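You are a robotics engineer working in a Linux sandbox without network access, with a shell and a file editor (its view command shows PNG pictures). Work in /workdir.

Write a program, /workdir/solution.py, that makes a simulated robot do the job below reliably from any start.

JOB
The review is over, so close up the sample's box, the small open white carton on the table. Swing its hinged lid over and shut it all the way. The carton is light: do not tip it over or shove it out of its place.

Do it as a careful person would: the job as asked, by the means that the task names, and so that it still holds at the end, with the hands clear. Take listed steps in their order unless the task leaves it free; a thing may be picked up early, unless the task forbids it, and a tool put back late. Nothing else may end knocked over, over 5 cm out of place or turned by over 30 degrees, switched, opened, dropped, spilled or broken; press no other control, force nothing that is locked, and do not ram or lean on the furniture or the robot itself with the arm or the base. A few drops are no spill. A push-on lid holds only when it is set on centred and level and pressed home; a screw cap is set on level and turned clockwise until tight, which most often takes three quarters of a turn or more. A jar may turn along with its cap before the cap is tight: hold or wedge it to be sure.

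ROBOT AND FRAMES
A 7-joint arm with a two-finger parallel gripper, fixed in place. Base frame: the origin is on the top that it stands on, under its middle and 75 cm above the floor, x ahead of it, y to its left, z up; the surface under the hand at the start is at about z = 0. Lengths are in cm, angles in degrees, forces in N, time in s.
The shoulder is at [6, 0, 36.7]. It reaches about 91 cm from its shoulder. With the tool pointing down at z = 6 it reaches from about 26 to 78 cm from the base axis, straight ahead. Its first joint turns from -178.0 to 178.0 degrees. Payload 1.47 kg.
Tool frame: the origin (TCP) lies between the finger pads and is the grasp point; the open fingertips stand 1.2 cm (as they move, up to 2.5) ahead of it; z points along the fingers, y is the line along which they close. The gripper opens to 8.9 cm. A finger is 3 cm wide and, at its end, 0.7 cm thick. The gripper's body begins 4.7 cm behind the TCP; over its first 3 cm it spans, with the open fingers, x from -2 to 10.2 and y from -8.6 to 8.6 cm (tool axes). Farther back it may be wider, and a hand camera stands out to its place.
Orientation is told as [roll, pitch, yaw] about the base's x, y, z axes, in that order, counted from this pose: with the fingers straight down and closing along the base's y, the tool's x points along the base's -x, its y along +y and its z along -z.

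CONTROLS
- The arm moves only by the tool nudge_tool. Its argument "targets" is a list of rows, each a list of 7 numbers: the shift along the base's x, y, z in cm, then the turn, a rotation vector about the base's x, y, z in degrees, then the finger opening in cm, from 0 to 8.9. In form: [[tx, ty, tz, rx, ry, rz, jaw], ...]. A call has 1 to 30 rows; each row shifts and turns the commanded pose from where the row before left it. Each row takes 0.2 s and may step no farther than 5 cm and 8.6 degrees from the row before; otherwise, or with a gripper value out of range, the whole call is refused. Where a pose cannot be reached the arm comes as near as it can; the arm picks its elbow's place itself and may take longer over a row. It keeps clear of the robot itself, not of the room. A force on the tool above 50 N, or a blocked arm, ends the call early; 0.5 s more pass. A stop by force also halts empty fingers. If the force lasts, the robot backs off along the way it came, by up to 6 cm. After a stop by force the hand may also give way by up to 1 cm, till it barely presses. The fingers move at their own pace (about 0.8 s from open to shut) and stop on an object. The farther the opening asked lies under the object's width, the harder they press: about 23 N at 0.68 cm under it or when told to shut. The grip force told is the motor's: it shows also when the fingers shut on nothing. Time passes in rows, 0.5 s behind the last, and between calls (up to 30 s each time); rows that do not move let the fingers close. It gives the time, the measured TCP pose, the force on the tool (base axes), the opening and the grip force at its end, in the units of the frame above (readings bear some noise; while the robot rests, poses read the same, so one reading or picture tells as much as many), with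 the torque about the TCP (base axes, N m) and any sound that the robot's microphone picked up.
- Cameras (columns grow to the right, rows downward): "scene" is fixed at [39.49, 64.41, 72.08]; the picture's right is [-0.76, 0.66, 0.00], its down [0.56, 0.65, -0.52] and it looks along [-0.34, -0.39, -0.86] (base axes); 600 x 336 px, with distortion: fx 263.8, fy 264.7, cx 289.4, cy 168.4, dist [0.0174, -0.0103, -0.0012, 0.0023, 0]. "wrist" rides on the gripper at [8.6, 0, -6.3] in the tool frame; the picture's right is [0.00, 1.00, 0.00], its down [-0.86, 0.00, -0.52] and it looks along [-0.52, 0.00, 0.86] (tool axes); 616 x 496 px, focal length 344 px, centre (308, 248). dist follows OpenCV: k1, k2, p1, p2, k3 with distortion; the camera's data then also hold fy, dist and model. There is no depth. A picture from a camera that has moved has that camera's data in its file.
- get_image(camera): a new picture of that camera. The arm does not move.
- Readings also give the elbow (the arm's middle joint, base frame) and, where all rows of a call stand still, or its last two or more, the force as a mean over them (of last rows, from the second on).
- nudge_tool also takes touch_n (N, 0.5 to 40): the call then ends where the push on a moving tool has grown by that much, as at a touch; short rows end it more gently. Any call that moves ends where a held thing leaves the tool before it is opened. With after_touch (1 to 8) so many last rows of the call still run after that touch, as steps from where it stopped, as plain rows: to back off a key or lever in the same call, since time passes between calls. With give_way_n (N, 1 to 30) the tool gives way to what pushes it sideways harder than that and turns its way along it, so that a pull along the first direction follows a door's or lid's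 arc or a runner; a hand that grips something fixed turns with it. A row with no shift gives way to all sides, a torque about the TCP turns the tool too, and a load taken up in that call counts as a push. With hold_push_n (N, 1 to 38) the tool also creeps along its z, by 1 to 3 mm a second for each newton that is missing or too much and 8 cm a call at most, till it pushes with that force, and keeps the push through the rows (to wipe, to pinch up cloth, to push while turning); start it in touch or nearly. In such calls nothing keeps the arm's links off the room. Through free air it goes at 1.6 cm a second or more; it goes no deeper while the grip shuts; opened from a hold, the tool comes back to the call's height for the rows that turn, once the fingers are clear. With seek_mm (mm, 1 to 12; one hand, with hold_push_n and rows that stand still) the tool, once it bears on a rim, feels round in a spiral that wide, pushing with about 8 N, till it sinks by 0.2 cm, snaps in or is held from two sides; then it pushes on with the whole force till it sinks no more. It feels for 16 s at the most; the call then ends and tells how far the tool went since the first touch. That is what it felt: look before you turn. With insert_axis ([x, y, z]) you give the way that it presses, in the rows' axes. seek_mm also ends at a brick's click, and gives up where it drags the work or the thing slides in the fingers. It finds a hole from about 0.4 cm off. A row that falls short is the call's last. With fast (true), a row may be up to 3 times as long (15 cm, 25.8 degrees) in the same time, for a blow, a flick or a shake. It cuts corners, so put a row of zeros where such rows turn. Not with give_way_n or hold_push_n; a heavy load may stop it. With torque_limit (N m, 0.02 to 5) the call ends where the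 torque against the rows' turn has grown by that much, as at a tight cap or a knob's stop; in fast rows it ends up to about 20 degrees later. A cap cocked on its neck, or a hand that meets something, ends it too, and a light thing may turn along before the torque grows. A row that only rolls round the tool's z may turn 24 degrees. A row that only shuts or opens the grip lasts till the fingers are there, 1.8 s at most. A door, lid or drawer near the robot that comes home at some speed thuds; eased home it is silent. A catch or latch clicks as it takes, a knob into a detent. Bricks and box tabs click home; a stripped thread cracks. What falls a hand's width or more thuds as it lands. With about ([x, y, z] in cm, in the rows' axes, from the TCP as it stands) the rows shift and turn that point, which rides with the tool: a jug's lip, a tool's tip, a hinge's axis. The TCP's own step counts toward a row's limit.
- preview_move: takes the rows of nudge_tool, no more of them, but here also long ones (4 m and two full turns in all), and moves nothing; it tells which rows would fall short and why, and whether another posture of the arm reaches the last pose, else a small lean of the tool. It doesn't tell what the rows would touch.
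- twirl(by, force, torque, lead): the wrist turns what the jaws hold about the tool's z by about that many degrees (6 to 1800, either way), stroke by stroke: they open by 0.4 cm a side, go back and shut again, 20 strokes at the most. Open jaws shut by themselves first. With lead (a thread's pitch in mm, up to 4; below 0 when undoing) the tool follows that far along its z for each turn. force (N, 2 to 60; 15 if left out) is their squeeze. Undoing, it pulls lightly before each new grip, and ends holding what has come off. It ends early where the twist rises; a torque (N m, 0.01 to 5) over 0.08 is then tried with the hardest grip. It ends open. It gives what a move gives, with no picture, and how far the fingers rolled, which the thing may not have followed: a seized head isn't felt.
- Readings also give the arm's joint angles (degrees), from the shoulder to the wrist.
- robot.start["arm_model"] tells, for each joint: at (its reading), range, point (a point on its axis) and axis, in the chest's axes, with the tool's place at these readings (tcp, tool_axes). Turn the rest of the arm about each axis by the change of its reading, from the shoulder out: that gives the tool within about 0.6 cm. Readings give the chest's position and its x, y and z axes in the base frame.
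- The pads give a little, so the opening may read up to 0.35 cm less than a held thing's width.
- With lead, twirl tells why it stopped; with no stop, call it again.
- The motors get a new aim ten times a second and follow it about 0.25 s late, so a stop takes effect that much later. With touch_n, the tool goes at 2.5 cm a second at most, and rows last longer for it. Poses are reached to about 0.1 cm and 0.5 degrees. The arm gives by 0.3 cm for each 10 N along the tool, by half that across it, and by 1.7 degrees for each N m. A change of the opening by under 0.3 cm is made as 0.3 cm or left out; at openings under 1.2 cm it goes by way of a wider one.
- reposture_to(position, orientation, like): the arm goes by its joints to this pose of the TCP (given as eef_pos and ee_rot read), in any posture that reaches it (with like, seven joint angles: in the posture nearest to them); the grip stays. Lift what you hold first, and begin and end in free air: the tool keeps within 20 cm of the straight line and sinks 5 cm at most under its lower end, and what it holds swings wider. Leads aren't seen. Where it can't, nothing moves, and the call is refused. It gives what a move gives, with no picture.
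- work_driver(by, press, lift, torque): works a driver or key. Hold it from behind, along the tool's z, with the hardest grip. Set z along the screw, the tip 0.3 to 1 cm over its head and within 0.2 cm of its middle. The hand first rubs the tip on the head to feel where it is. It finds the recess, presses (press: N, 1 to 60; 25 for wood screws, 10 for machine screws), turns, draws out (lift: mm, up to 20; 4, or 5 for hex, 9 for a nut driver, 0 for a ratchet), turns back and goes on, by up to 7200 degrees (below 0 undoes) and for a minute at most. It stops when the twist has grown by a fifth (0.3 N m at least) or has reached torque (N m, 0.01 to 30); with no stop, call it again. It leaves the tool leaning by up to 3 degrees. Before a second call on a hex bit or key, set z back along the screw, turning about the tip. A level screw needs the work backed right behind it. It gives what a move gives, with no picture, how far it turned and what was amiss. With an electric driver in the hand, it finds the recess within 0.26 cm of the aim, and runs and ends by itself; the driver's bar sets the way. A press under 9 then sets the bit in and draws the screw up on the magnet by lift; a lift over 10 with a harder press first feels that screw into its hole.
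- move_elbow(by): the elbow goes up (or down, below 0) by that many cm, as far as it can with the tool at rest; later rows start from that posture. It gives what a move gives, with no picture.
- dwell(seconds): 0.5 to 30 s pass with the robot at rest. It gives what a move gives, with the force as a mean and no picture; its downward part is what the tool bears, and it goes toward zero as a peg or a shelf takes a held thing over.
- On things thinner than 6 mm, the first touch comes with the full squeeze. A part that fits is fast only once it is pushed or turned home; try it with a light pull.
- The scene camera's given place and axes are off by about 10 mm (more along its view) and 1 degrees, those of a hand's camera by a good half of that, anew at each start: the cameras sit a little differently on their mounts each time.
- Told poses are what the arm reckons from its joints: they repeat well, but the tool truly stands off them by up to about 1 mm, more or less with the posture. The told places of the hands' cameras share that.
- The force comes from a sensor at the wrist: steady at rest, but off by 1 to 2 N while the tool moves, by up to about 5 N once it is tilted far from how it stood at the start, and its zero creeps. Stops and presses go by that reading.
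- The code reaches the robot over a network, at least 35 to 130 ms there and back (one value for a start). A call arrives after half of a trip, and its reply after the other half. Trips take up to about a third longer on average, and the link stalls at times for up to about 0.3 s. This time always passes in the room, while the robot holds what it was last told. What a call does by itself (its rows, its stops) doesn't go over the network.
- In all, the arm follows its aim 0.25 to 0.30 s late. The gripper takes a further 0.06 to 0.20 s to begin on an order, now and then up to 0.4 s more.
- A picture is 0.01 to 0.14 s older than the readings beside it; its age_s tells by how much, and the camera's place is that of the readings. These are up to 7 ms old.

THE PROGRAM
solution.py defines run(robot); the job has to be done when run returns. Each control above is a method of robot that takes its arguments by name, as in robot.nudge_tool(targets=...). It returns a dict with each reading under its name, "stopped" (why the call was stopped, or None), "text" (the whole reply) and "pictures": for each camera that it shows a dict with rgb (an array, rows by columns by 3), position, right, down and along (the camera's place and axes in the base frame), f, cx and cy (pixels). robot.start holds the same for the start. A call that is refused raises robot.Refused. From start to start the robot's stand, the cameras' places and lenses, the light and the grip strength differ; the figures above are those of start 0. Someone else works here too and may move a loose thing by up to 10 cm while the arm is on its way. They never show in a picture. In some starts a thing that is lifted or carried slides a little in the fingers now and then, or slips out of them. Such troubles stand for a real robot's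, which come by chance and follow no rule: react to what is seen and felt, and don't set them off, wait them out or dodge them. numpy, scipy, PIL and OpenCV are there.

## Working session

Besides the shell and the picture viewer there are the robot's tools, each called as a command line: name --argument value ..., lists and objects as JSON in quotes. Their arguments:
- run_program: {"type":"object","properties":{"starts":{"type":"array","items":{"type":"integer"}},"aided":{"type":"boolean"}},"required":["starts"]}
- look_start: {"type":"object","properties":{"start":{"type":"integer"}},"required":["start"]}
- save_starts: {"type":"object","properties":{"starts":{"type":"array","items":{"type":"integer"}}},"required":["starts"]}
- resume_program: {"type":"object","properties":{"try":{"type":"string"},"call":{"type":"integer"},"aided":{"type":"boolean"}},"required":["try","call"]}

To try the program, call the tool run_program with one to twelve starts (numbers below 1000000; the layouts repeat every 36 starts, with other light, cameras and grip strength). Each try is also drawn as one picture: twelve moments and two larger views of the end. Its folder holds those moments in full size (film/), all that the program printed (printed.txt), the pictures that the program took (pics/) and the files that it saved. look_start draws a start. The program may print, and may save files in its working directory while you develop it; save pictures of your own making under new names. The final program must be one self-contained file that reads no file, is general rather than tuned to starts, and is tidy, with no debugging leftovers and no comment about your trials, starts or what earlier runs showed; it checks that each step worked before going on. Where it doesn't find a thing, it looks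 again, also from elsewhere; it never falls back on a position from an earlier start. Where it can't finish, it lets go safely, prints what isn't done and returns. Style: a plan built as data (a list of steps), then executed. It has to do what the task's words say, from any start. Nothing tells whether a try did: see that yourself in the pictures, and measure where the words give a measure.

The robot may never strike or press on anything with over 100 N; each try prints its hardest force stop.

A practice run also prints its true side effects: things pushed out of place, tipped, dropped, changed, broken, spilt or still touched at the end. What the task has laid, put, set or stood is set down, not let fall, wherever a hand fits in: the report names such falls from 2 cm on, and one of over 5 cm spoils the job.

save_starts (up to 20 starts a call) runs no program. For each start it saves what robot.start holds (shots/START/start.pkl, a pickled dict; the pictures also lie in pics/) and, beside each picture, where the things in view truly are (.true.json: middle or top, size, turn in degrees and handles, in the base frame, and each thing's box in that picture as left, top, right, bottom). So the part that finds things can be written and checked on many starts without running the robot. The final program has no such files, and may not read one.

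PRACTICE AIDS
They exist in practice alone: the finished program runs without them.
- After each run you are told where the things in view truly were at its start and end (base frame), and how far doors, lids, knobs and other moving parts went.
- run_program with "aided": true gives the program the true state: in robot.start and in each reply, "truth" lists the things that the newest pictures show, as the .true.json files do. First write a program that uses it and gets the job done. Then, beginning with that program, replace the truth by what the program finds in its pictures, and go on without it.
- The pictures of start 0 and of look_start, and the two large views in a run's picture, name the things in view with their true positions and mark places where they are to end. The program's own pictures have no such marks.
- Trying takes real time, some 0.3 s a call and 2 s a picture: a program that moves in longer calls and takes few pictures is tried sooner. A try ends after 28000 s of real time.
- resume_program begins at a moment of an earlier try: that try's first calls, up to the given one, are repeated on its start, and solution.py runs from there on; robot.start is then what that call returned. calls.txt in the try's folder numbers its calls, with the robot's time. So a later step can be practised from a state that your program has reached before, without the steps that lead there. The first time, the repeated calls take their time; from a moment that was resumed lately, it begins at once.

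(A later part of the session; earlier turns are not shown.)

View /workdir/pics/zoom.png

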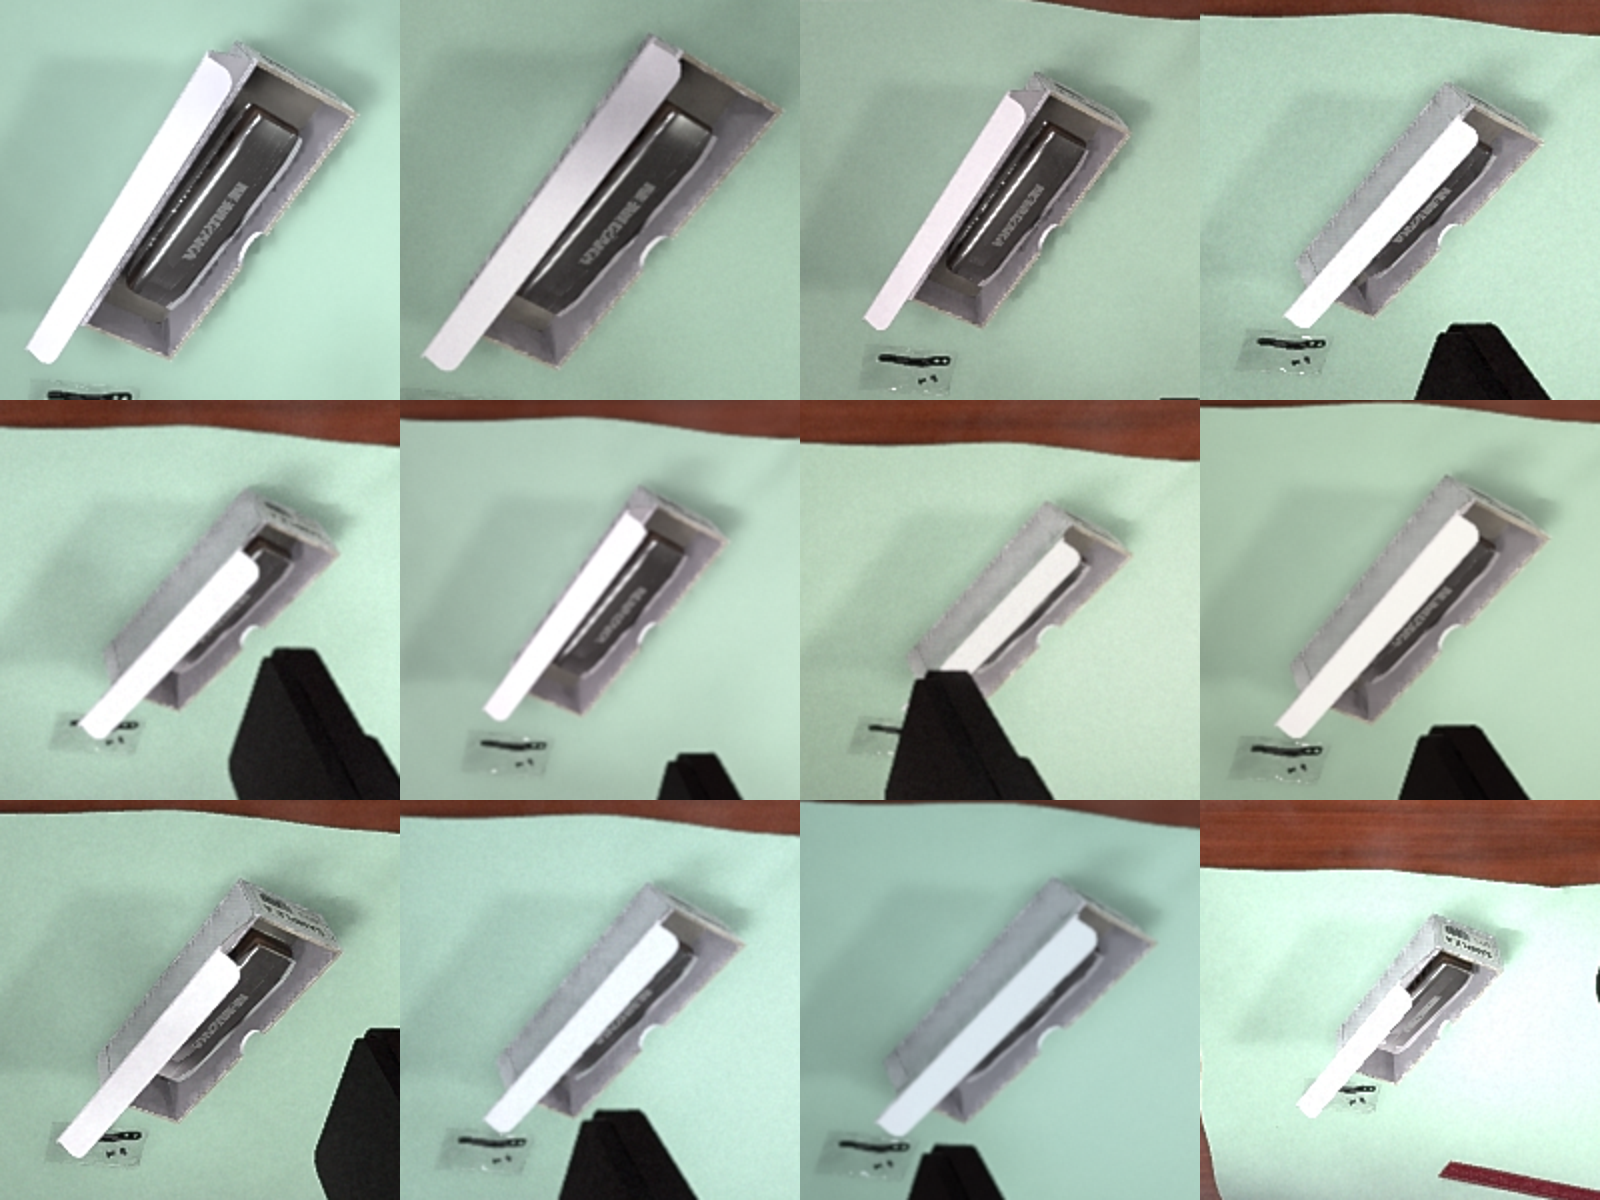

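```bash
cd /workdir; cat > solution.py <<'E'
import numpy as np, pickle
from scipy.spatial.transform import Rotation as Rot
R0=np.diag([-1.,1.,-1.])
def rot(rpy): return Rot.from_euler('xyz',rpy,degrees=True)
class A:
    def __init__(s,robot): s.r=robot; s.last=robot.start
    def go(s,pos,rpy,jaw,step=4.5,**kw):
        p=np.array(s.last['eef_pos']); d=np.array(pos)-p
        rv=(rot(rpy)*rot(s.last['ee_rot']).inv()).as_rotvec(degrees=True)
        n=int(max(1,np.ceil(np.linalg.norm(d)/step),np.ceil(np.linalg.norm(rv)/8)))
        row=[*map(float,d/n),*map(float,rv/n),jaw]
        while n>0:
            s.last=s.r.nudge_tool(targets=[row]*min(n,30),**kw); n-=30
        return s.last
def lid(r):
    for t in r.get('truth',[]):
        if t['name']=='small carton lid': return t
def run(robot):
    a=A(robot)
    print(robot.start.get('truth'))
    L=lid(robot.start)
    u=np.array(L['axis']);u/=np.linalg.norm(u); v=np.array([-u[1],u[0],0]); z=np.array([0,0,1.]); P=np.array(L['pivot'])
    yaw=np.degrees(np.arctan2(-v[1],-v[0]))
    for k,(dv,du,h,dy) in enumerate([(6,0,22,0),(4,0,10,0),(10,0,6,0),(2,8,9,-90),(2,-8,9,90)]):
        r=a.go(P+dv*v+du*u+h*z,[0,0,yaw+dy],8.9)
        if k==0: print(r['text']); print(r.keys())
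        r=robot.get_image(camera='wrist')
        print(r['eef_pos'],r['ee_rot'],r['joint angles'],lid(r))
    a.go(P-7*v+12*z,[0,0,yaw],3.0)
    r=a.go(P-7*v+5*z,[0,0,yaw],3.0)
    robot.get_image(camera='wrist');robot.get_image(camera='scene')
    for dv,h in [(-5.5,5),(-4.5,5),(-3.5,5),(-2.5,5),(-1.5,5),(-.5,5),(.5,5),(1.5,4.8),(2.2,4.4),(2.8,4.0),(3.2,3.6),(3.4,3.2),(3.5,2.9),(3.5,2.6),(3.5,2.3),(3.5,2.0)]:
        r=a.go(P+dv*v+h*z,[0,0,yaw],3.0,step=0.5,touch_n=6)
        print(dv,h,r['eef_pos'],r['force'],r['stopped'],[l for l in r['text'].split('\n') if 'sound' in l or 'click' in l])
        i=robot.get_image(camera='wrist')
        print('    ',[ (t['name'],t['centre'],t.get('now'),t.get('yaw'),t.get('tilt')) for t in i['truth'] if 'carton' in t['name']])
        if r['stopped']: print(r['text']); break
    a.go(P+4*v+10*z,[0,0,yaw],8.9)
    i=robot.get_image(camera='wrist'); print(lid(i))
E
```

```text
(no output)
```

run_program --starts '[2]' --aided true

```text
start 2: the program crashed; ended at 4 s after 2 calls; force stops 0; side effects: none; picture: runs/004_start2/film.png
truly, at the start (base frame, cm): small carton lid middle [28.2, 51.0, 5.1], turned to 130.0 degrees (shut 0.0, open 150.0); harmonica middle [30.0, 55.0, 1.3], turned -28.0 degrees; carton middle [30.0, 54.7, 1.5], turned -26.0 degrees; scale power button middle [24.4, 29.6, 1.8], slid to -0.0 (shut 0.0, open 0.2); pocket clip middle [42.3, 50.2, 0.2], turned -94.0 degrees; zip bag middle [43.1, 49.7, 0.4], its own corners [[41.5, 53.1, 0.2], [40.7, 46.9, 0.4], [44.7, 46.5, 0.5], [45.3, 52.7, 0.5]], 100% lying open; digital scale middle [30.0, 25.0, 1.1], turned -90.0 degrees; tare button middle [24.4, 20.4, 1.8], slid to -0.0 (shut 0.0, open 0.2); steel parts dish middle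 [45.5, 25.0, 1.5], turned -90.0 degrees; table cloth middle [47.1, 70.0, 0.0], its own corners [[19.9, 99.4, 0.1], [18.9, 38.6, 0.1], [74.2, 39.3, 0.1], [74.5, 100.7, 0.1]], 100% lying open; calliper slider middle [23.3, 10.6, 0.7], slid to 1.2 (shut 0.0, open 14.5)
truly, at the end (base frame, cm): small carton lid middle [28.2, 51.0, 5.1], turned to 130.0 degrees (shut 0.0, open 150.0); harmonica middle [30.0, 55.0, 1.3], turned -28.0 degrees; carton middle [30.0, 54.7, 1.5], turned -26.0 degrees; pocket clip middle [42.3, 50.2, 0.2], turned -94.0 degrees; zip bag middle [43.1, 49.7, 0.4], its own corners [[41.5, 53.1, 0.2], [40.7, 46.9, 0.4], [44.7, 46.5, 0.5], [45.3, 52.7, 0.5]], 100% lying open; table cloth middle [47.1, 70.0, 0.0], its own corners [[19.9, 99.4, 0.1], [18.9, 38.6, 0.1], [74.2, 39.3, 0.1], [74.5, 100.7, 0.1]], 100% lying open; scale power button middle [24.4, 29.6, 1.8], slid to -0.0 (shut 0.0, open 0.2); ruler middle [59.5, 74.0, 0.2], turned -109.0 degrees; digital scale middle [30.0, 25.0, 1.1], turned -90.0 degrees; steel parts dish middle [45.5, 25.0, 1.5], turned -90.0 degrees; tare button middle [24.4, 20.4, 1.8], slid to -0.0 (shut 0.0, open 0.2)
truly, parts that move: small carton lid turns from 0 (shut) to 150 (open) degrees: 130 at the start, 130 to 130 on the way, 130 at the end; scale power button slides from 0 (shut) to 2 (open) mm: -0 at the start, -0 to -0 on the way, -0 at the end; tare button slides from 0 (shut) to 2 (open) mm: -0 at the start, -0 to -0 on the way, -0 at the end; calliper slider slides from 0 (shut) to 145 (open) mm: 12 at the start, 12 to 12 on the way, 12 at the end
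p_z': [0.1, 2.9]}, {'name': 'scale power button', 'centre': [24.4, 29.6, 1.8], 'handles': [[24.4, 29.6, 2.1]], 'moves': 'slides', 'axis': [0.0, 0.0, -1.0], 'now': -0.0, 'shut_open': [0.0, 0.2]}, {'name': 'pocket clip', 'centre': [42.3, 50.2, 0.2], 'size': [4.8, 0.9, 0.2], 'yaw': -94.0, 'tilt': 0, 'foot_top_z': [0.1, 0.3]}, {'name': 'zip bag', 'centre': [43.1, 49.7, 0.4], 'corners': [[45.3, 52.7, 0.5], [41.5, 53.1, 0.2], [40.7, 46.9, 0.4], [44.7, 46.5, 0.5]], 'top_z': 0.7, 'own_corners': [[41.5, 53.1, 0.2], [40.7, 46.9, 0.4], [44.7, 46.5, 0.5], [45.3, 52.7, 0.5]], 'lies_open': 1.0}, {'name': 'digital scale', 'centre': [30.0, 25.0, 1.1], 'size': [12.8, 15.0, 2.1], 'yaw': -90.0, 'tilt': 0, 'foot_top_z': [0.0, 2.1]}, {'name': 'tare button', 'centre': [24.4, 20.4, 1.8], 'handles': [[24.4, 20.4, 2.1]], 'moves': 'slides', 'axis': [0.0, 0.0, -1.0], 'now': -0.0, 'shut_open': [0.0, 0.2]}, {'name': 'steel parts dish', 'centre': [45.5, 25.0, 1.5], 'size': [11.0, 10.7, 3.0], 'yaw': -90.0, 'tilt': 0, 'foot_top_z': [0.0, 3.0]}, {'name': 'table cloth', 'centre': [47.1, 70.0, 0.0], 'corners': [[74.2, 39.3, 0.1], [74.5, 100.7, 0.1], [19.9, 99.4, 0.1], [18.9, 38.6, 0.1]], 'top_z': 0.4, 'own_corners': [[19.9, 99.4, 0.1], [18.9, 38.6, 0.1], [74.2, 39.3, 0.1], [74.5, 100.7, 0.1]], 'lies_open': 1.0}, {'name': 'calliper slider', 'centre': [23.3, 10.6, 0.7], 'handles': [[23.5, 9.8, 1.5]], 'moves': 'slides', 'axis': [0.0, -1.0, 0.0], 'now': 1.2, 'shut_open': [0.0, 14.5]}]
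t: 3.6
eef_pos: [31.5, 58.0, 24.96]
ee_rot: [0.0, -0.1, -116.3]
force: [0.0, 0.1, -0.1]
wrist_torque: [0.0, -0.02, 0.0]
finger_gap: 8.88
finger_force: 0.1
joint angles: [74.4, 36.7, -11.2, 79.0, 7.3, 65.2, -1.6]
elbow: [12.79, 20.51, 57.09]
joints allow a turn about the tool's z of: [190.0, -190.0]
chest position: [0.0, -0.02, 36.69]
chest axes: [[1.0, 0.0, 0.0], [0.0, 1.0, 0.0], [0.0, 0.0, 1.0]]
dict_keys(['stopped', 'text', 't', 'eef_pos', 'ee_rot', 'force', 'wrist_torque', 'finger_gap', 'finger_force', 'joint angles', 'elbow', "joints allow a turn about the tool's z of", 'chest position', 'chest axes', 'truth', 'pictures'])
Traceback (most recent call last):
  File "solution.py", line 28, in run
    print(r['eef_pos'],r['ee_rot'],r['joint angles'],lid(r))
          ~^^^^^^^^^^^
KeyError: 'eef_pos'
```

```bash
cd /workdir; python3 - <<'E'
s=open('solution.py').read()
s=s.replace("""        r=robot.get_image(camera='wrist')
        print(r['eef_pos'],r['ee_rot'],r['joint angles'],lid(r))""","""        i=robot.get_image(camera='wrist')
        print(r['eef_pos'],r['ee_rot'],r['joint angles'],i.keys(),r['pictures'].keys())""").replace("    print(robot.start.get('truth'))\n","")
open('solution.py','w').write(s)
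E
```

```text
(no output)
```

run_program --starts '[2]' --aided true

```text
start 2: the program ran to its end; ended at 37 s after 48 calls; force stops 0; side effects: none; picture: runs/005_start2/film.png
truly, at the start (base frame, cm): small carton lid middle [28.2, 51.0, 5.1], turned to 130.0 degrees (shut 0.0, open 150.0); harmonica middle [30.0, 55.0, 1.3], turned -28.0 degrees; carton middle [30.0, 54.7, 1.5], turned -26.0 degrees; scale power button middle [24.4, 29.6, 1.8], slid to -0.0 (shut 0.0, open 0.2); pocket clip middle [42.3, 50.2, 0.2], turned -94.0 degrees; zip bag middle [43.1, 49.7, 0.4], its own corners [[41.5, 53.1, 0.2], [40.7, 46.9, 0.4], [44.7, 46.5, 0.5], [45.3, 52.7, 0.5]], 100% lying open; digital scale middle [30.0, 25.0, 1.1], turned -90.0 degrees; tare button middle [24.4, 20.4, 1.8], slid to -0.0 (shut 0.0, open 0.2); steel parts dish middle [45.5, 25.0, 1.5], turned -90.0 degrees; table cloth middle [47.1, 70.0, 0.0], its own corners [[19.9, 99.4, 0.1], [18.9, 38.6, 0.1], [74.2, 39.3, 0.1], [74.5, 100.7, 0.1]], 100% lying open; calliper slider middle [23.3, 10.6, 0.7], slid to 1.2 (shut 0.0, open 14.5)
truly, at the end (base frame, cm): small carton lid middle [29.6, 53.3, 2.9], turned to -0.0 degrees (shut 0.0, open 150.0); carton middle [29.5, 53.1, 1.5], turned -24.0 degrees; pocket clip middle [42.3, 50.6, 0.2], turned -96.0 degrees; zip bag middle [43.1, 50.0, 0.4], its own corners [[41.6, 53.5, 0.2], [40.7, 47.4, 0.7], [44.6, 46.7, 0.5], [45.4, 52.9, 0.5]], 100% lying open; clip screw middle [43.9, 51.9, 0.2], turned -63.0 degrees; clip screw middle [44.1, 51.1, 0.2], turned 12.0 degrees; table cloth middle [47.1, 70.2, 0.1], its own corners [[19.9, 99.4, 0.1], [18.6, 41.3, 0.1], [73.9, 39.2, 0.1], [74.5, 100.7, 0.1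]], 99% lying open; scale power button middle [24.4, 29.6, 1.8], slid to -0.0 (shut 0.0, open 0.2); digital scale middle [30.0, 25.0, 1.1], turned -90.0 degrees; ruler middle [59.5, 74.0, 0.2], turned -109.0 degrees; steel parts dish middle [45.5, 25.0, 1.5], turned -90.0 degrees; turntable button middle [51.7, 18.0, 1.8], slid to -0.0 (shut 0.0, open 0.2)
truly, parts that move: small carton lid turns from 0 (shut) to 150 (open) degrees: 130 at the start, -0 to 130 on the way, -0 at the end; scale power button slides from 0 (shut) to 2 (open) mm: -0 at the start, -0 to -0 on the way, -0 at the end; tare button slides from 0 (shut) to 2 (open) mm: -0 at the start, -0 to -0 on the way, -0 at the end; calliper slider slides from 0 (shut) to 145 (open) mm: 12 at the start, 12 to 12 on the way, 12 at the end; turntable button slides from 0 (shut) to 2 (open) mm: -0 at the start, -0 to -0 on the way, -0 at the end; turntable platter turns from 0 (shut) to 360 (open) degrees: -0 at the start, -0 to -0 on the way, -0 at the end
    [('small carton lid', [29.8, 54.1, 5.0], 50.5, None, None), ('carton', [30.1, 54.8, 1.5], None, -26.0, 0)]
1.5 4.8 [29.52, 53.83, 7.79] [0.0, 0.1, 0.0] None []
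     [('small carton lid', [30.2, 55.0, 3.6], 14.6, None, None), ('carton', [30.2, 54.8, 1.5], None, -26.0, 0)]
2.2 4.4 [29.88, 54.42, 7.38] [0.1, 0.0, 0.1] None []
     [('small carton lid', [30.2, 55.0, 3.6], 14.6, None, None), ('carton', [30.2, 54.8, 1.5], None, -26.0, 0)]
2.8 4.0 [30.1, 55.05, 7.04] [-0.1, 0.3, 0.1] None []
     [('small carton lid', [30.2, 55.0, 3.6], 14.6, None, None), ('carton', [30.2, 54.8, 1.5], None, -26.0, 0)]
3.2 3.6 [30.28, 55.35, 6.6] [-0.7, -0.2, 1.1] None []
     [('small carton lid', [30.3, 54.9, 3.7], 13.4, None, None), ('carton', [30.1, 54.7, 1.7], None, -26.0, 4)]
3.4 3.2 [30.42, 55.54, 6.17] [-0.2, -0.2, 0.7] None []
     [('small carton lid', [30.2, 54.7, 3.4], 7.9, None, None), ('carton', [30.1, 54.4, 1.7], None, -25.0, 4)]
3.5 2.9 [30.42, 55.67, 5.89] [-0.1, -0.1, 0.7] None []
     [('small carton lid', [29.9, 54.1, 3.1], 4.5, None, None), ('carton', [29.8, 53.9, 1.5], None, -23.0, 0)]
3.5 2.6 [30.4, 55.66, 5.62] [0.0, 0.1, 0.4] None []
     [('small carton lid', [29.7, 53.7, 3.0], 1.0, None, None), ('carton', [29.7, 53.5, 1.5], None, -22.0, 0)]
3.5 2.3 [30.52, 55.62, 5.49] [-0.7, -1.3, 4.1] None []
     [('small carton lid', [29.8, 53.5, 2.9], -0.0, None, None), ('carton', [29.7, 53.3, 1.5], None, -21.0, 0)]
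3.5 2.0 [30.57, 55.69, 5.53] [-0.2, -1.1, 2.1] stopped in row 1: the force on the tool changed by as much as was asked; the commanded pose now lies on the row's line, as far along as the tool got []
     [('small carton lid', [29.7, 53.4, 2.9], -0.0, None, None), ('carton', [29.6, 53.2, 1.5], None, -23.0, 0)]
t: 35.4
eef_pos: [30.57, 55.69, 5.53]
ee_rot: [0.3, 0.1, -116.1]
force: [-0.2, -1.1, 2.1]
wrist_torque: [-0.03, 0.03, 0.01]
finger_gap: 2.96
finger_force: 0.0
joint angles: [73.1, 49.6, -8.1, 91.5, 9.2, 39.5, -3.1]
elbow: [14.21, 24.39, 51.7]
joints allow a turn about the tool's z of: [200.0, -200.0]
chest position: [0.0, -0.02, 36.69]
chest axes: [[1.0, 0.0, 0.0], [0.0, 1.0, 0.0], [0.0, 0.0, 1.0]]
stopped in row 1: the force on the tool changed by as much as was asked; the commanded pose now lies on the row's line, as far along as the tool got
{'name': 'small carton lid', 'centre': [29.6, 53.3, 2.9], 'handles': [[30.5, 55.3, 3.0]], 'moves': 'turns', 'axis': [0.91, -0.41, 0.0], 'pivot': [28.5, 50.9, 3.0], 'now': -0.0, 'shut_open': [0.0, 150.0]}
```

```bash
cd /workdir; head -30 runs/005_start2/printed.txt; ls runs/005_start2/ runs/005_start2/pics | head -150 | tr '\n' ' '; cat runs/005_start2/calls.txt | head -20
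```

```text
t: 3.6
eef_pos: [31.52, 57.99, 24.95]
ee_rot: [0.0, -0.1, -116.3]
force: [0.1, 0.1, 0.0]
wrist_torque: [-0.01, 0.02, 0.0]
finger_gap: 8.88
finger_force: 0.1
joint angles: [74.2, 36.7, -11.1, 78.9, 7.2, 65.2, -1.5]
elbow: [12.89, 20.51, 57.09]
joints allow a turn about the tool's z of: [190.0, -190.0]
chest position: [0.0, -0.02, 36.69]
chest axes: [[1.0, 0.0, 0.0], [0.0, 1.0, 0.0], [0.0, 0.0, 1.0]]
dict_keys(['stopped', 'text', 't', 'eef_pos', 'ee_rot', 'force', 'wrist_torque', 'finger_gap', 'finger_force', 'joint angles', 'elbow', "joints allow a turn about the tool's z of", 'chest position', 'chest axes', 'truth', 'pictures'])
[31.52, 57.99, 24.95] [0.0, -0.1, -116.3] [74.2, 36.7, -11.1, 78.9, 7.2, 65.2, -1.5] dict_keys(['stopped', 'text', 'taken', 'truth', 'pictures']) dict_keys([])
[30.69, 56.02, 12.95] [0.0, -0.2, -116.1] [74.7, 42.0, -10.5, 91.2, 9.4, 47.9, -3.4] dict_keys(['stopped', 'text', 'taken', 'truth', 'pictures']) dict_keys([])
[33.26, 61.48, 9.02] [0.0, 0.0, -116.1] [71.9, 58.0, -9.0, 69.0, 9.4, 53.7, -2.5] dict_keys(['stopped', 'text', 'taken', 'truth', 'pictures']) dict_keys([])
[36.92, 50.83, 12.03] [-0.2, 0.2, 154.2] [82.2, 43.2, -28.0, 96.3, 25.8, 46.8, 68.6] dict_keys(['stopped', 'text', 'taken', 'truth', 'pictures']) dict_keys([])
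[22.67, 57.79, 12.06] [0.4, 0.1, -25.8] [66.1, 40.5, 9.2, 95.5, -8.5, 44.3, -75.1] dict_keys(['stopped', 'text', 'taken', 'truth', 'pictures']) dict_keys([])
-5.5 5 [26.49, 47.58, 8.03] [-0.1, 0.1, 0.0] None []
     [('small carton lid', [28.2, 51.0, 5.1], 130.0, None, None), ('carton', [30.0, 54.7, 1.5], None, -26.0, 0)]
-4.5 5 [26.87, 48.45, 7.98] [0.1, 0.0, -0.1] None []
     [('small carton lid', [28.2, 51.1, 5.1], 128.0, None, None), ('carton', [30.0, 54.7, 1.5], None, -26.0, 0)]
-3.5 5 [27.35, 49.32, 7.99] [-0.1, 0.0, 0.0] None []
     [('small carton lid', [28.5, 51.6, 5.4], 114.3, None, None), ('carton', [30.0, 54.7, 1.5], None, -26.0, 0)]
-2.5 5 [27.82, 50.28, 8.04] [0.0, -0.1, -0.1] None []
     [('small carton lid', [28.8, 52.1, 5.6], 100.9, None, None), ('carton', [30.0, 54.7, 1.5], None, -26.0, 0)]
-1.5 5 [28.23, 51.13, 8.06] [-0.1, 0.2, -0.1] None []
     [('small carton lid', [29.0, 52.6, 5.7], 89.4, None, None), ('carton', [30.0, 54.7, 1.5], None, -26.0, 0)]
-0.5 5 [28.64, 52.07, 7.95] [0.0, 0.3, -0.2] None []
     [('small carton lid', [29.4, 53.5, 5.4], 67.0, None, None), ('carton', [30.0, 54.7, 1.5], None, -26.0, 0)]
runs/005_start2/: calls.txt film film.png pics printed.txt solution.py  runs/005_start2/pics: 000_scene.json 000_scene.png 000_wrist.json 000_wrist.png 002_wrist.json 002_wrist.png 004_wrist.json 004_wrist.png 007_wrist.json 007_wrist.png 009_wrist.json 009_wrist.png 012_wrist.json 012_wrist.png 015_wrist.json 015_wrist.png 016_scene.json 016_scene.png 018_wrist.json 018_wrist.png 020_wrist.json 020_wrist.png 022_wrist.json 022_wrist.png 024_wrist.json 024_wrist.png 027_wrist.json 027_wrist.png 029_wrist.json 029_wrist.png 031_wrist.json 031_wrist.png 033_wrist.json 033_wrist.png 035_wrist.json 035_wrist.png 038_wrist.json 038_wrist.png 040_wrist.json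 040_wrist.png 042_wrist.json 042_wrist.png 044_wrist.json 044_wrist.png 046_wrist.json 046_wrist.png 048_wrist.json 048_wrist.png 051_wrist.json 051_wrist.png 053_wrist.json 053_wrist.png 1 3.6 s nudge_tool
2 3.6 s get_image
3 5.0 s nudge_tool
4 5.0 s get_image
5 6.1 s nudge_tool
6 6.2 s get_image
7 9.2 s nudge_tool
8 9.2 s get_image
9 14.5 s nudge_tool
10 14.5 s get_image
11 17.5 s nudge_tool
12 18.6 s nudge_tool
13 18.7 s get_image
14 18.7 s get_image
15 19.9 s nudge_tool
16 19.9 s get_image
17 20.9 s nudge_tool
18 21.0 s get_image
19 22.1 s nudge_tool
20 22.2 s get_image
```

View /workdir/runs/005_start2/film.png

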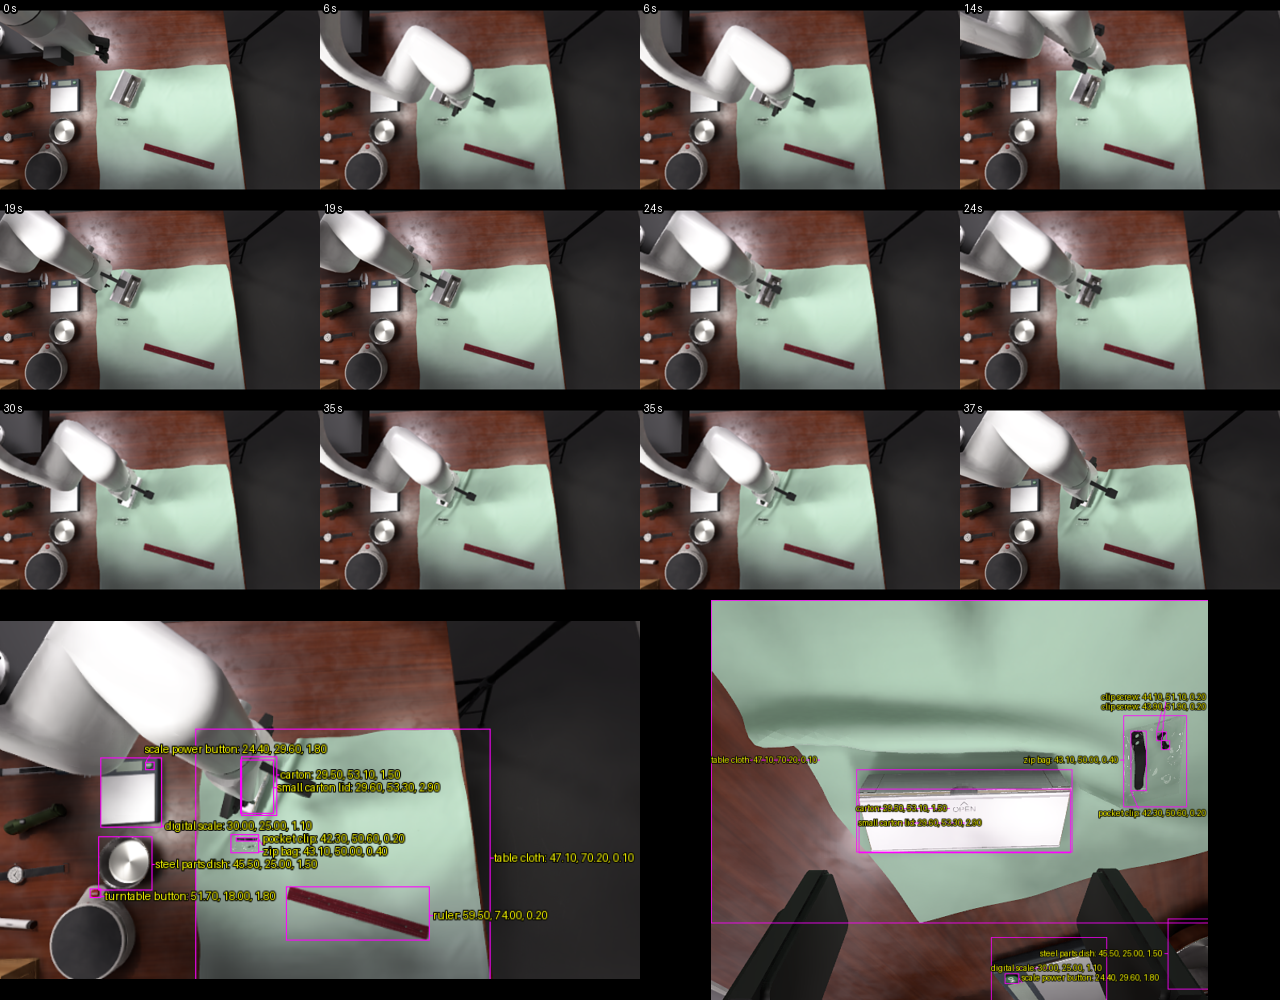

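```bash
cd /workdir; cat > sheet.py <<'E'
import sys
from PIL import Image, ImageDraw
def sheet(files,out,cols=3,scale=1.0,crop=None):
    ims=[Image.open(f).convert('RGB') for f in files]
    if crop: ims=[i.crop(crop) for i in ims]
    w,h=[int(x*scale) for x in ims[0].size]
    W=Image.new('RGB',(w*cols,h*((len(ims)+cols-1)//cols)))
    for k,i in enumerate(ims):
        i=i.resize((w,h),Image.BICUBIC); ImageDraw.Draw(i).text((3,3),files[k][-28:],fill=(255,0,0))
        W.paste(i,((k%cols)*w,(k//cols)*h))
    W.save(out)
E
python3 -c "
from sheet import *
d='runs/005_start2/pics/'
sheet([d+f'{k:03d}_wrist.png' for k in (2,4,7,9,12,15)],'pics/a.png')
sheet([d+f'{k:03d}_wrist.png' for k in (27,29,31,33,38,40,42,44,46,48,51,53)],'pics/b.png',cols=4,scale=.75)
"
```

```text
(no output)
```

View /workdir/pics/a.png

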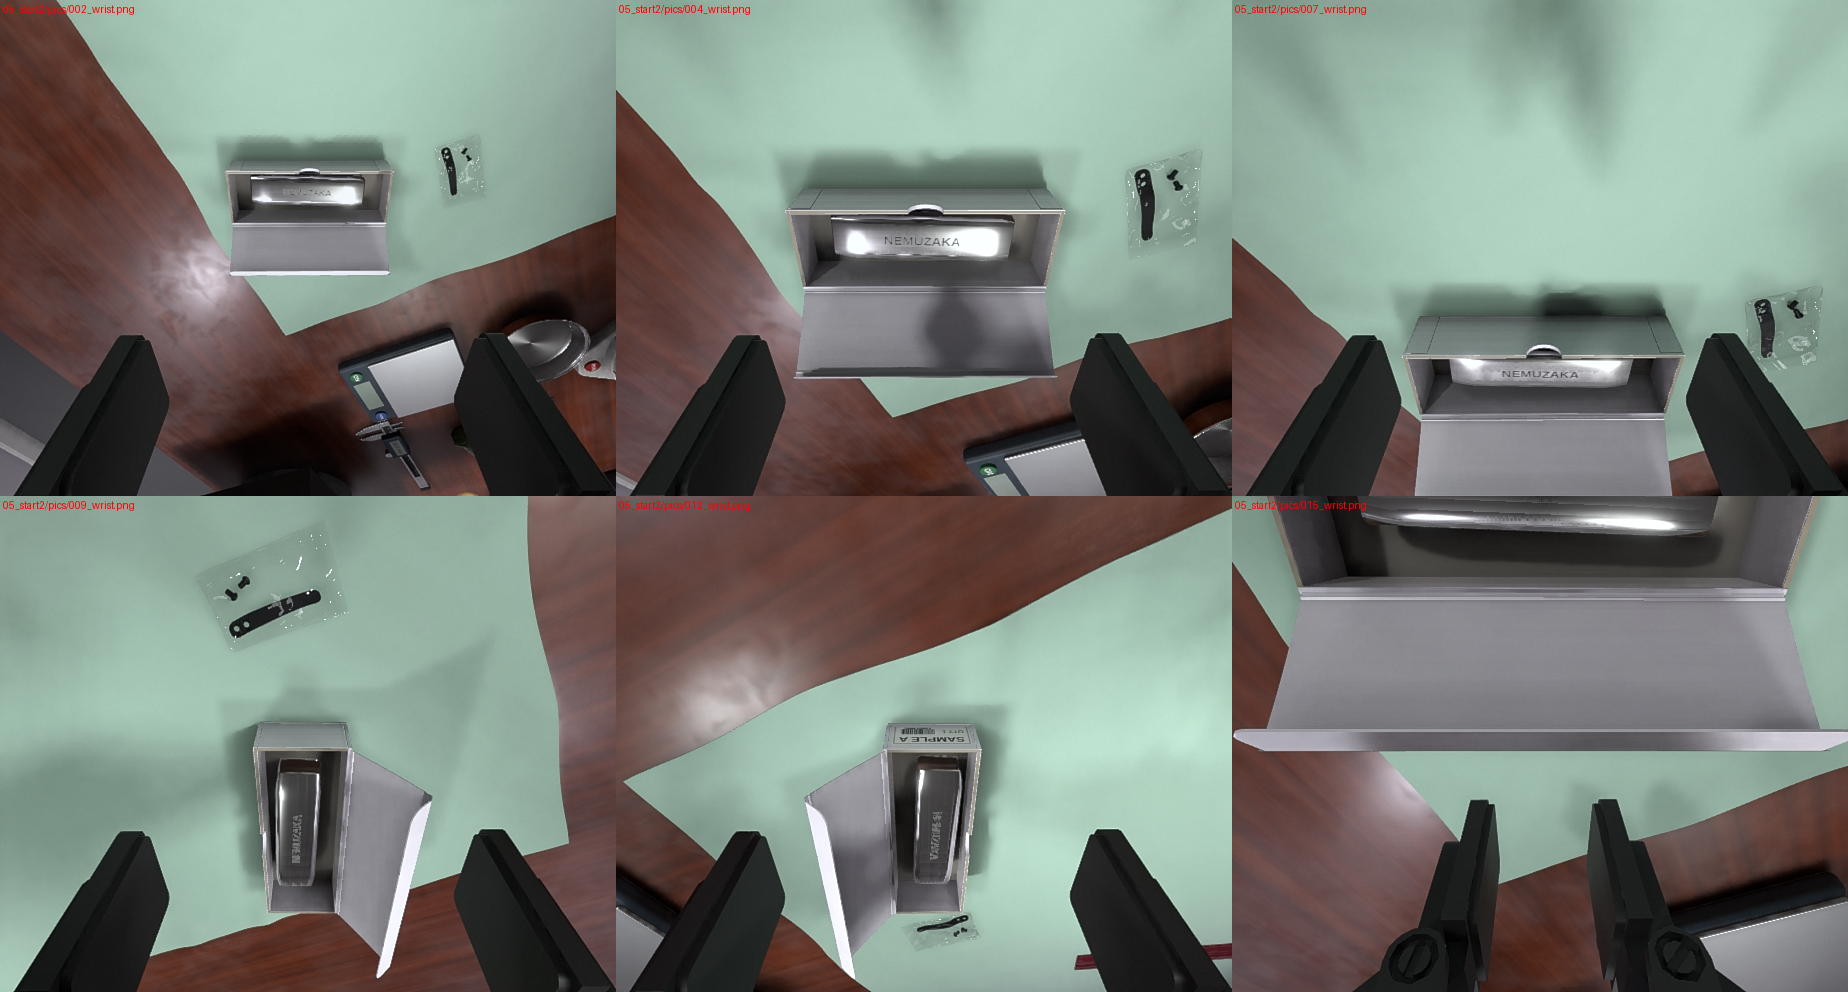

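View /workdir/pics/b.png

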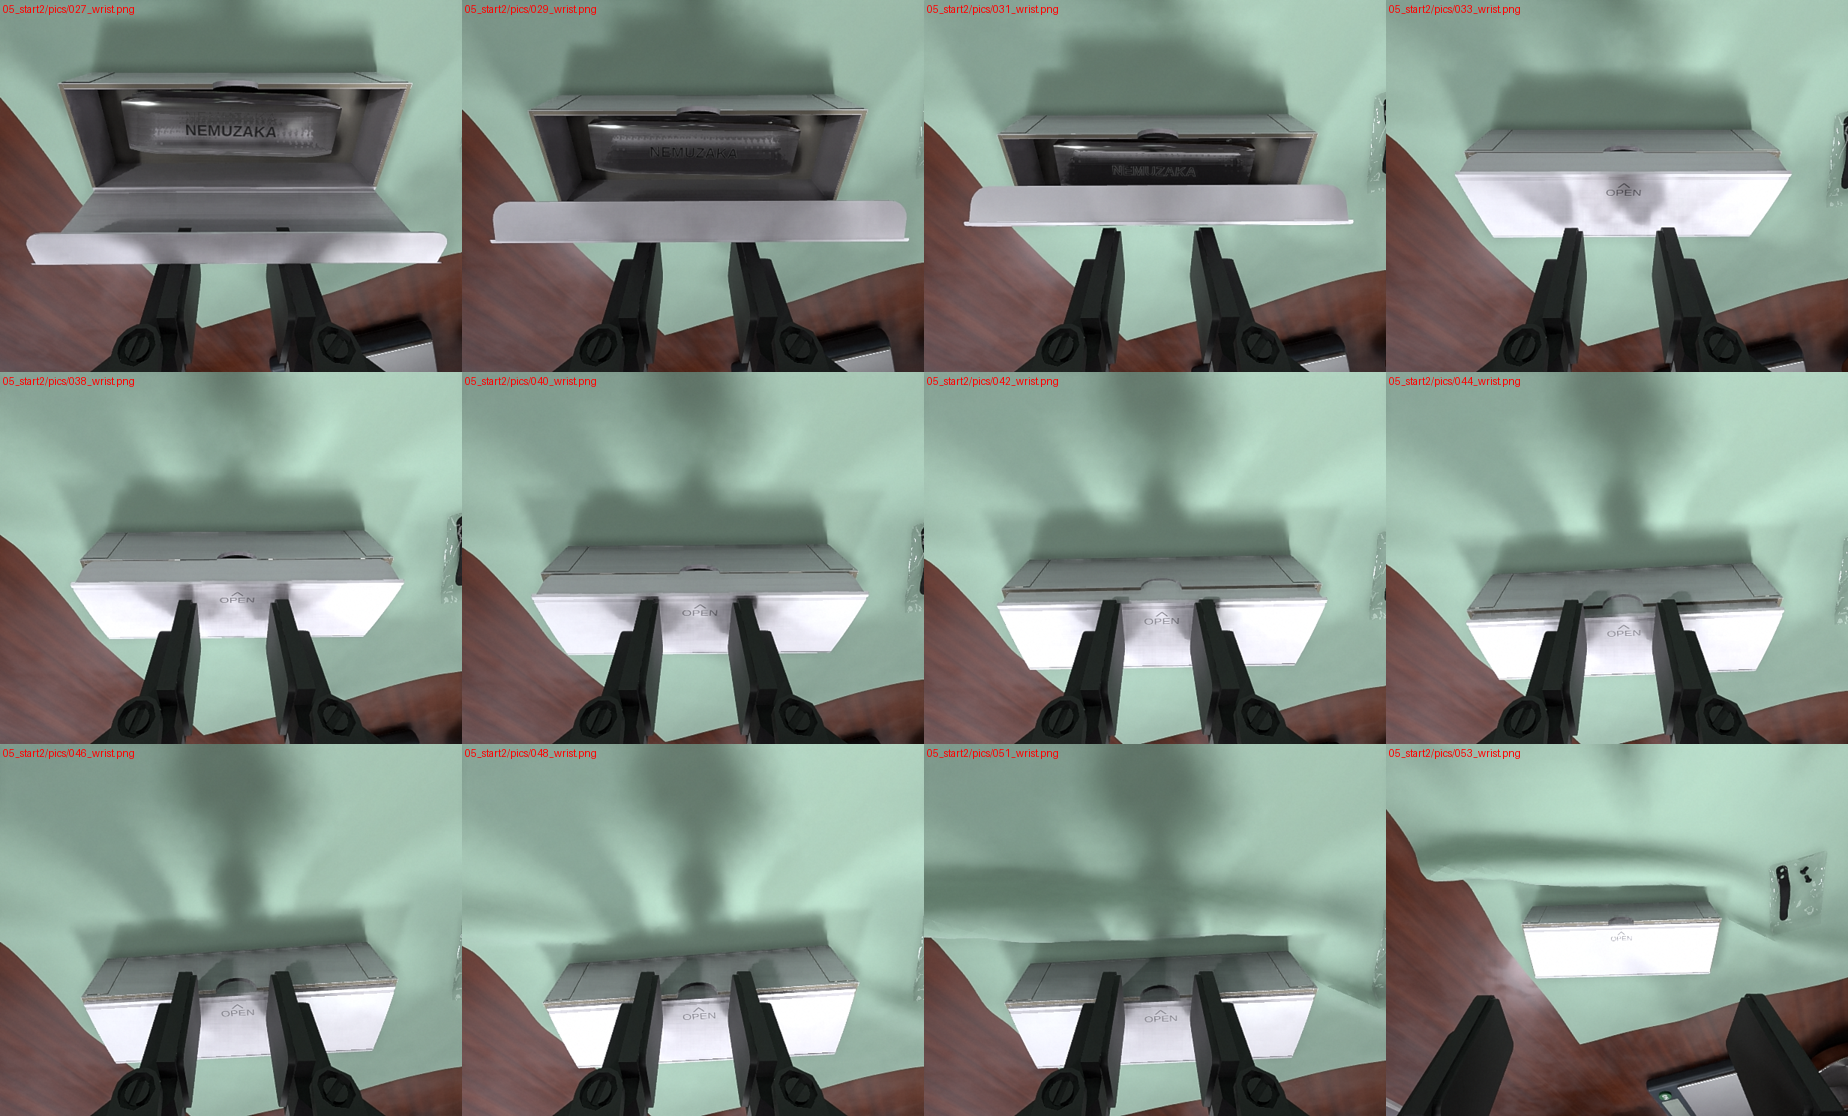

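```bash
cd /workdir; python3 - <<'E'
s=open('solution.py').read()
i=s.index('def run(robot)')
s=s[:i]+'''def show(robot,tag):
    i=robot.get_image(camera='wrist')
    print(tag,[ (t['name'][-6:],t['centre'],t.get('now'),t.get('yaw'),t.get('tilt'),t.get('own_corners',[0,0])[1]) for t in i['truth'] if 'carton' in t['name'] or 'cloth' in t['name']])
def brief(r): print('   ',r['t'],r['eef_pos'],r['force'],r['stopped'],[l for l in r['text'].split('\\n') if l.split(':')[0] not in r])
def run(robot):
    a=A(robot)
    L=lid(robot.start)
    u=np.array(L['axis']);u/=np.linalg.norm(u); v=np.array([-u[1],u[0],0]); z=np.array([0,0,1.]); P=np.array(L['pivot'])
    yaw=np.degrees(np.arctan2(-v[1],-v[0]))
    a.go(P+6*v+22*z,[0,0,yaw],8.9); show(robot,'look')
    J=4.0
    a.go(P-6.5*v+12*z,[0,0,yaw],J)
    a.go(P-6.5*v+5*z,[0,0,yaw],J)
    brief(a.go(P+1.7*v+5*z,[0,0,yaw],J,step=0.5,touch_n=5)); show(robot,'swept')
    r=robot.nudge_tool(targets=[[0,0,-0.3,0,0,0,J]]*11+[[0,0,1.,0,0,0,J]]*2,touch_n=5,after_touch=2); a.last=r; brief(r)
    show(robot,'pressed')
    a.go(P+6*v+10*z,[0,0,yaw],8.9); show(robot,'end')
    robot.dwell(seconds=5); show(robot,'end')
'''
open('solution.py','w').write(s)
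E
```

```text
(no output)
```

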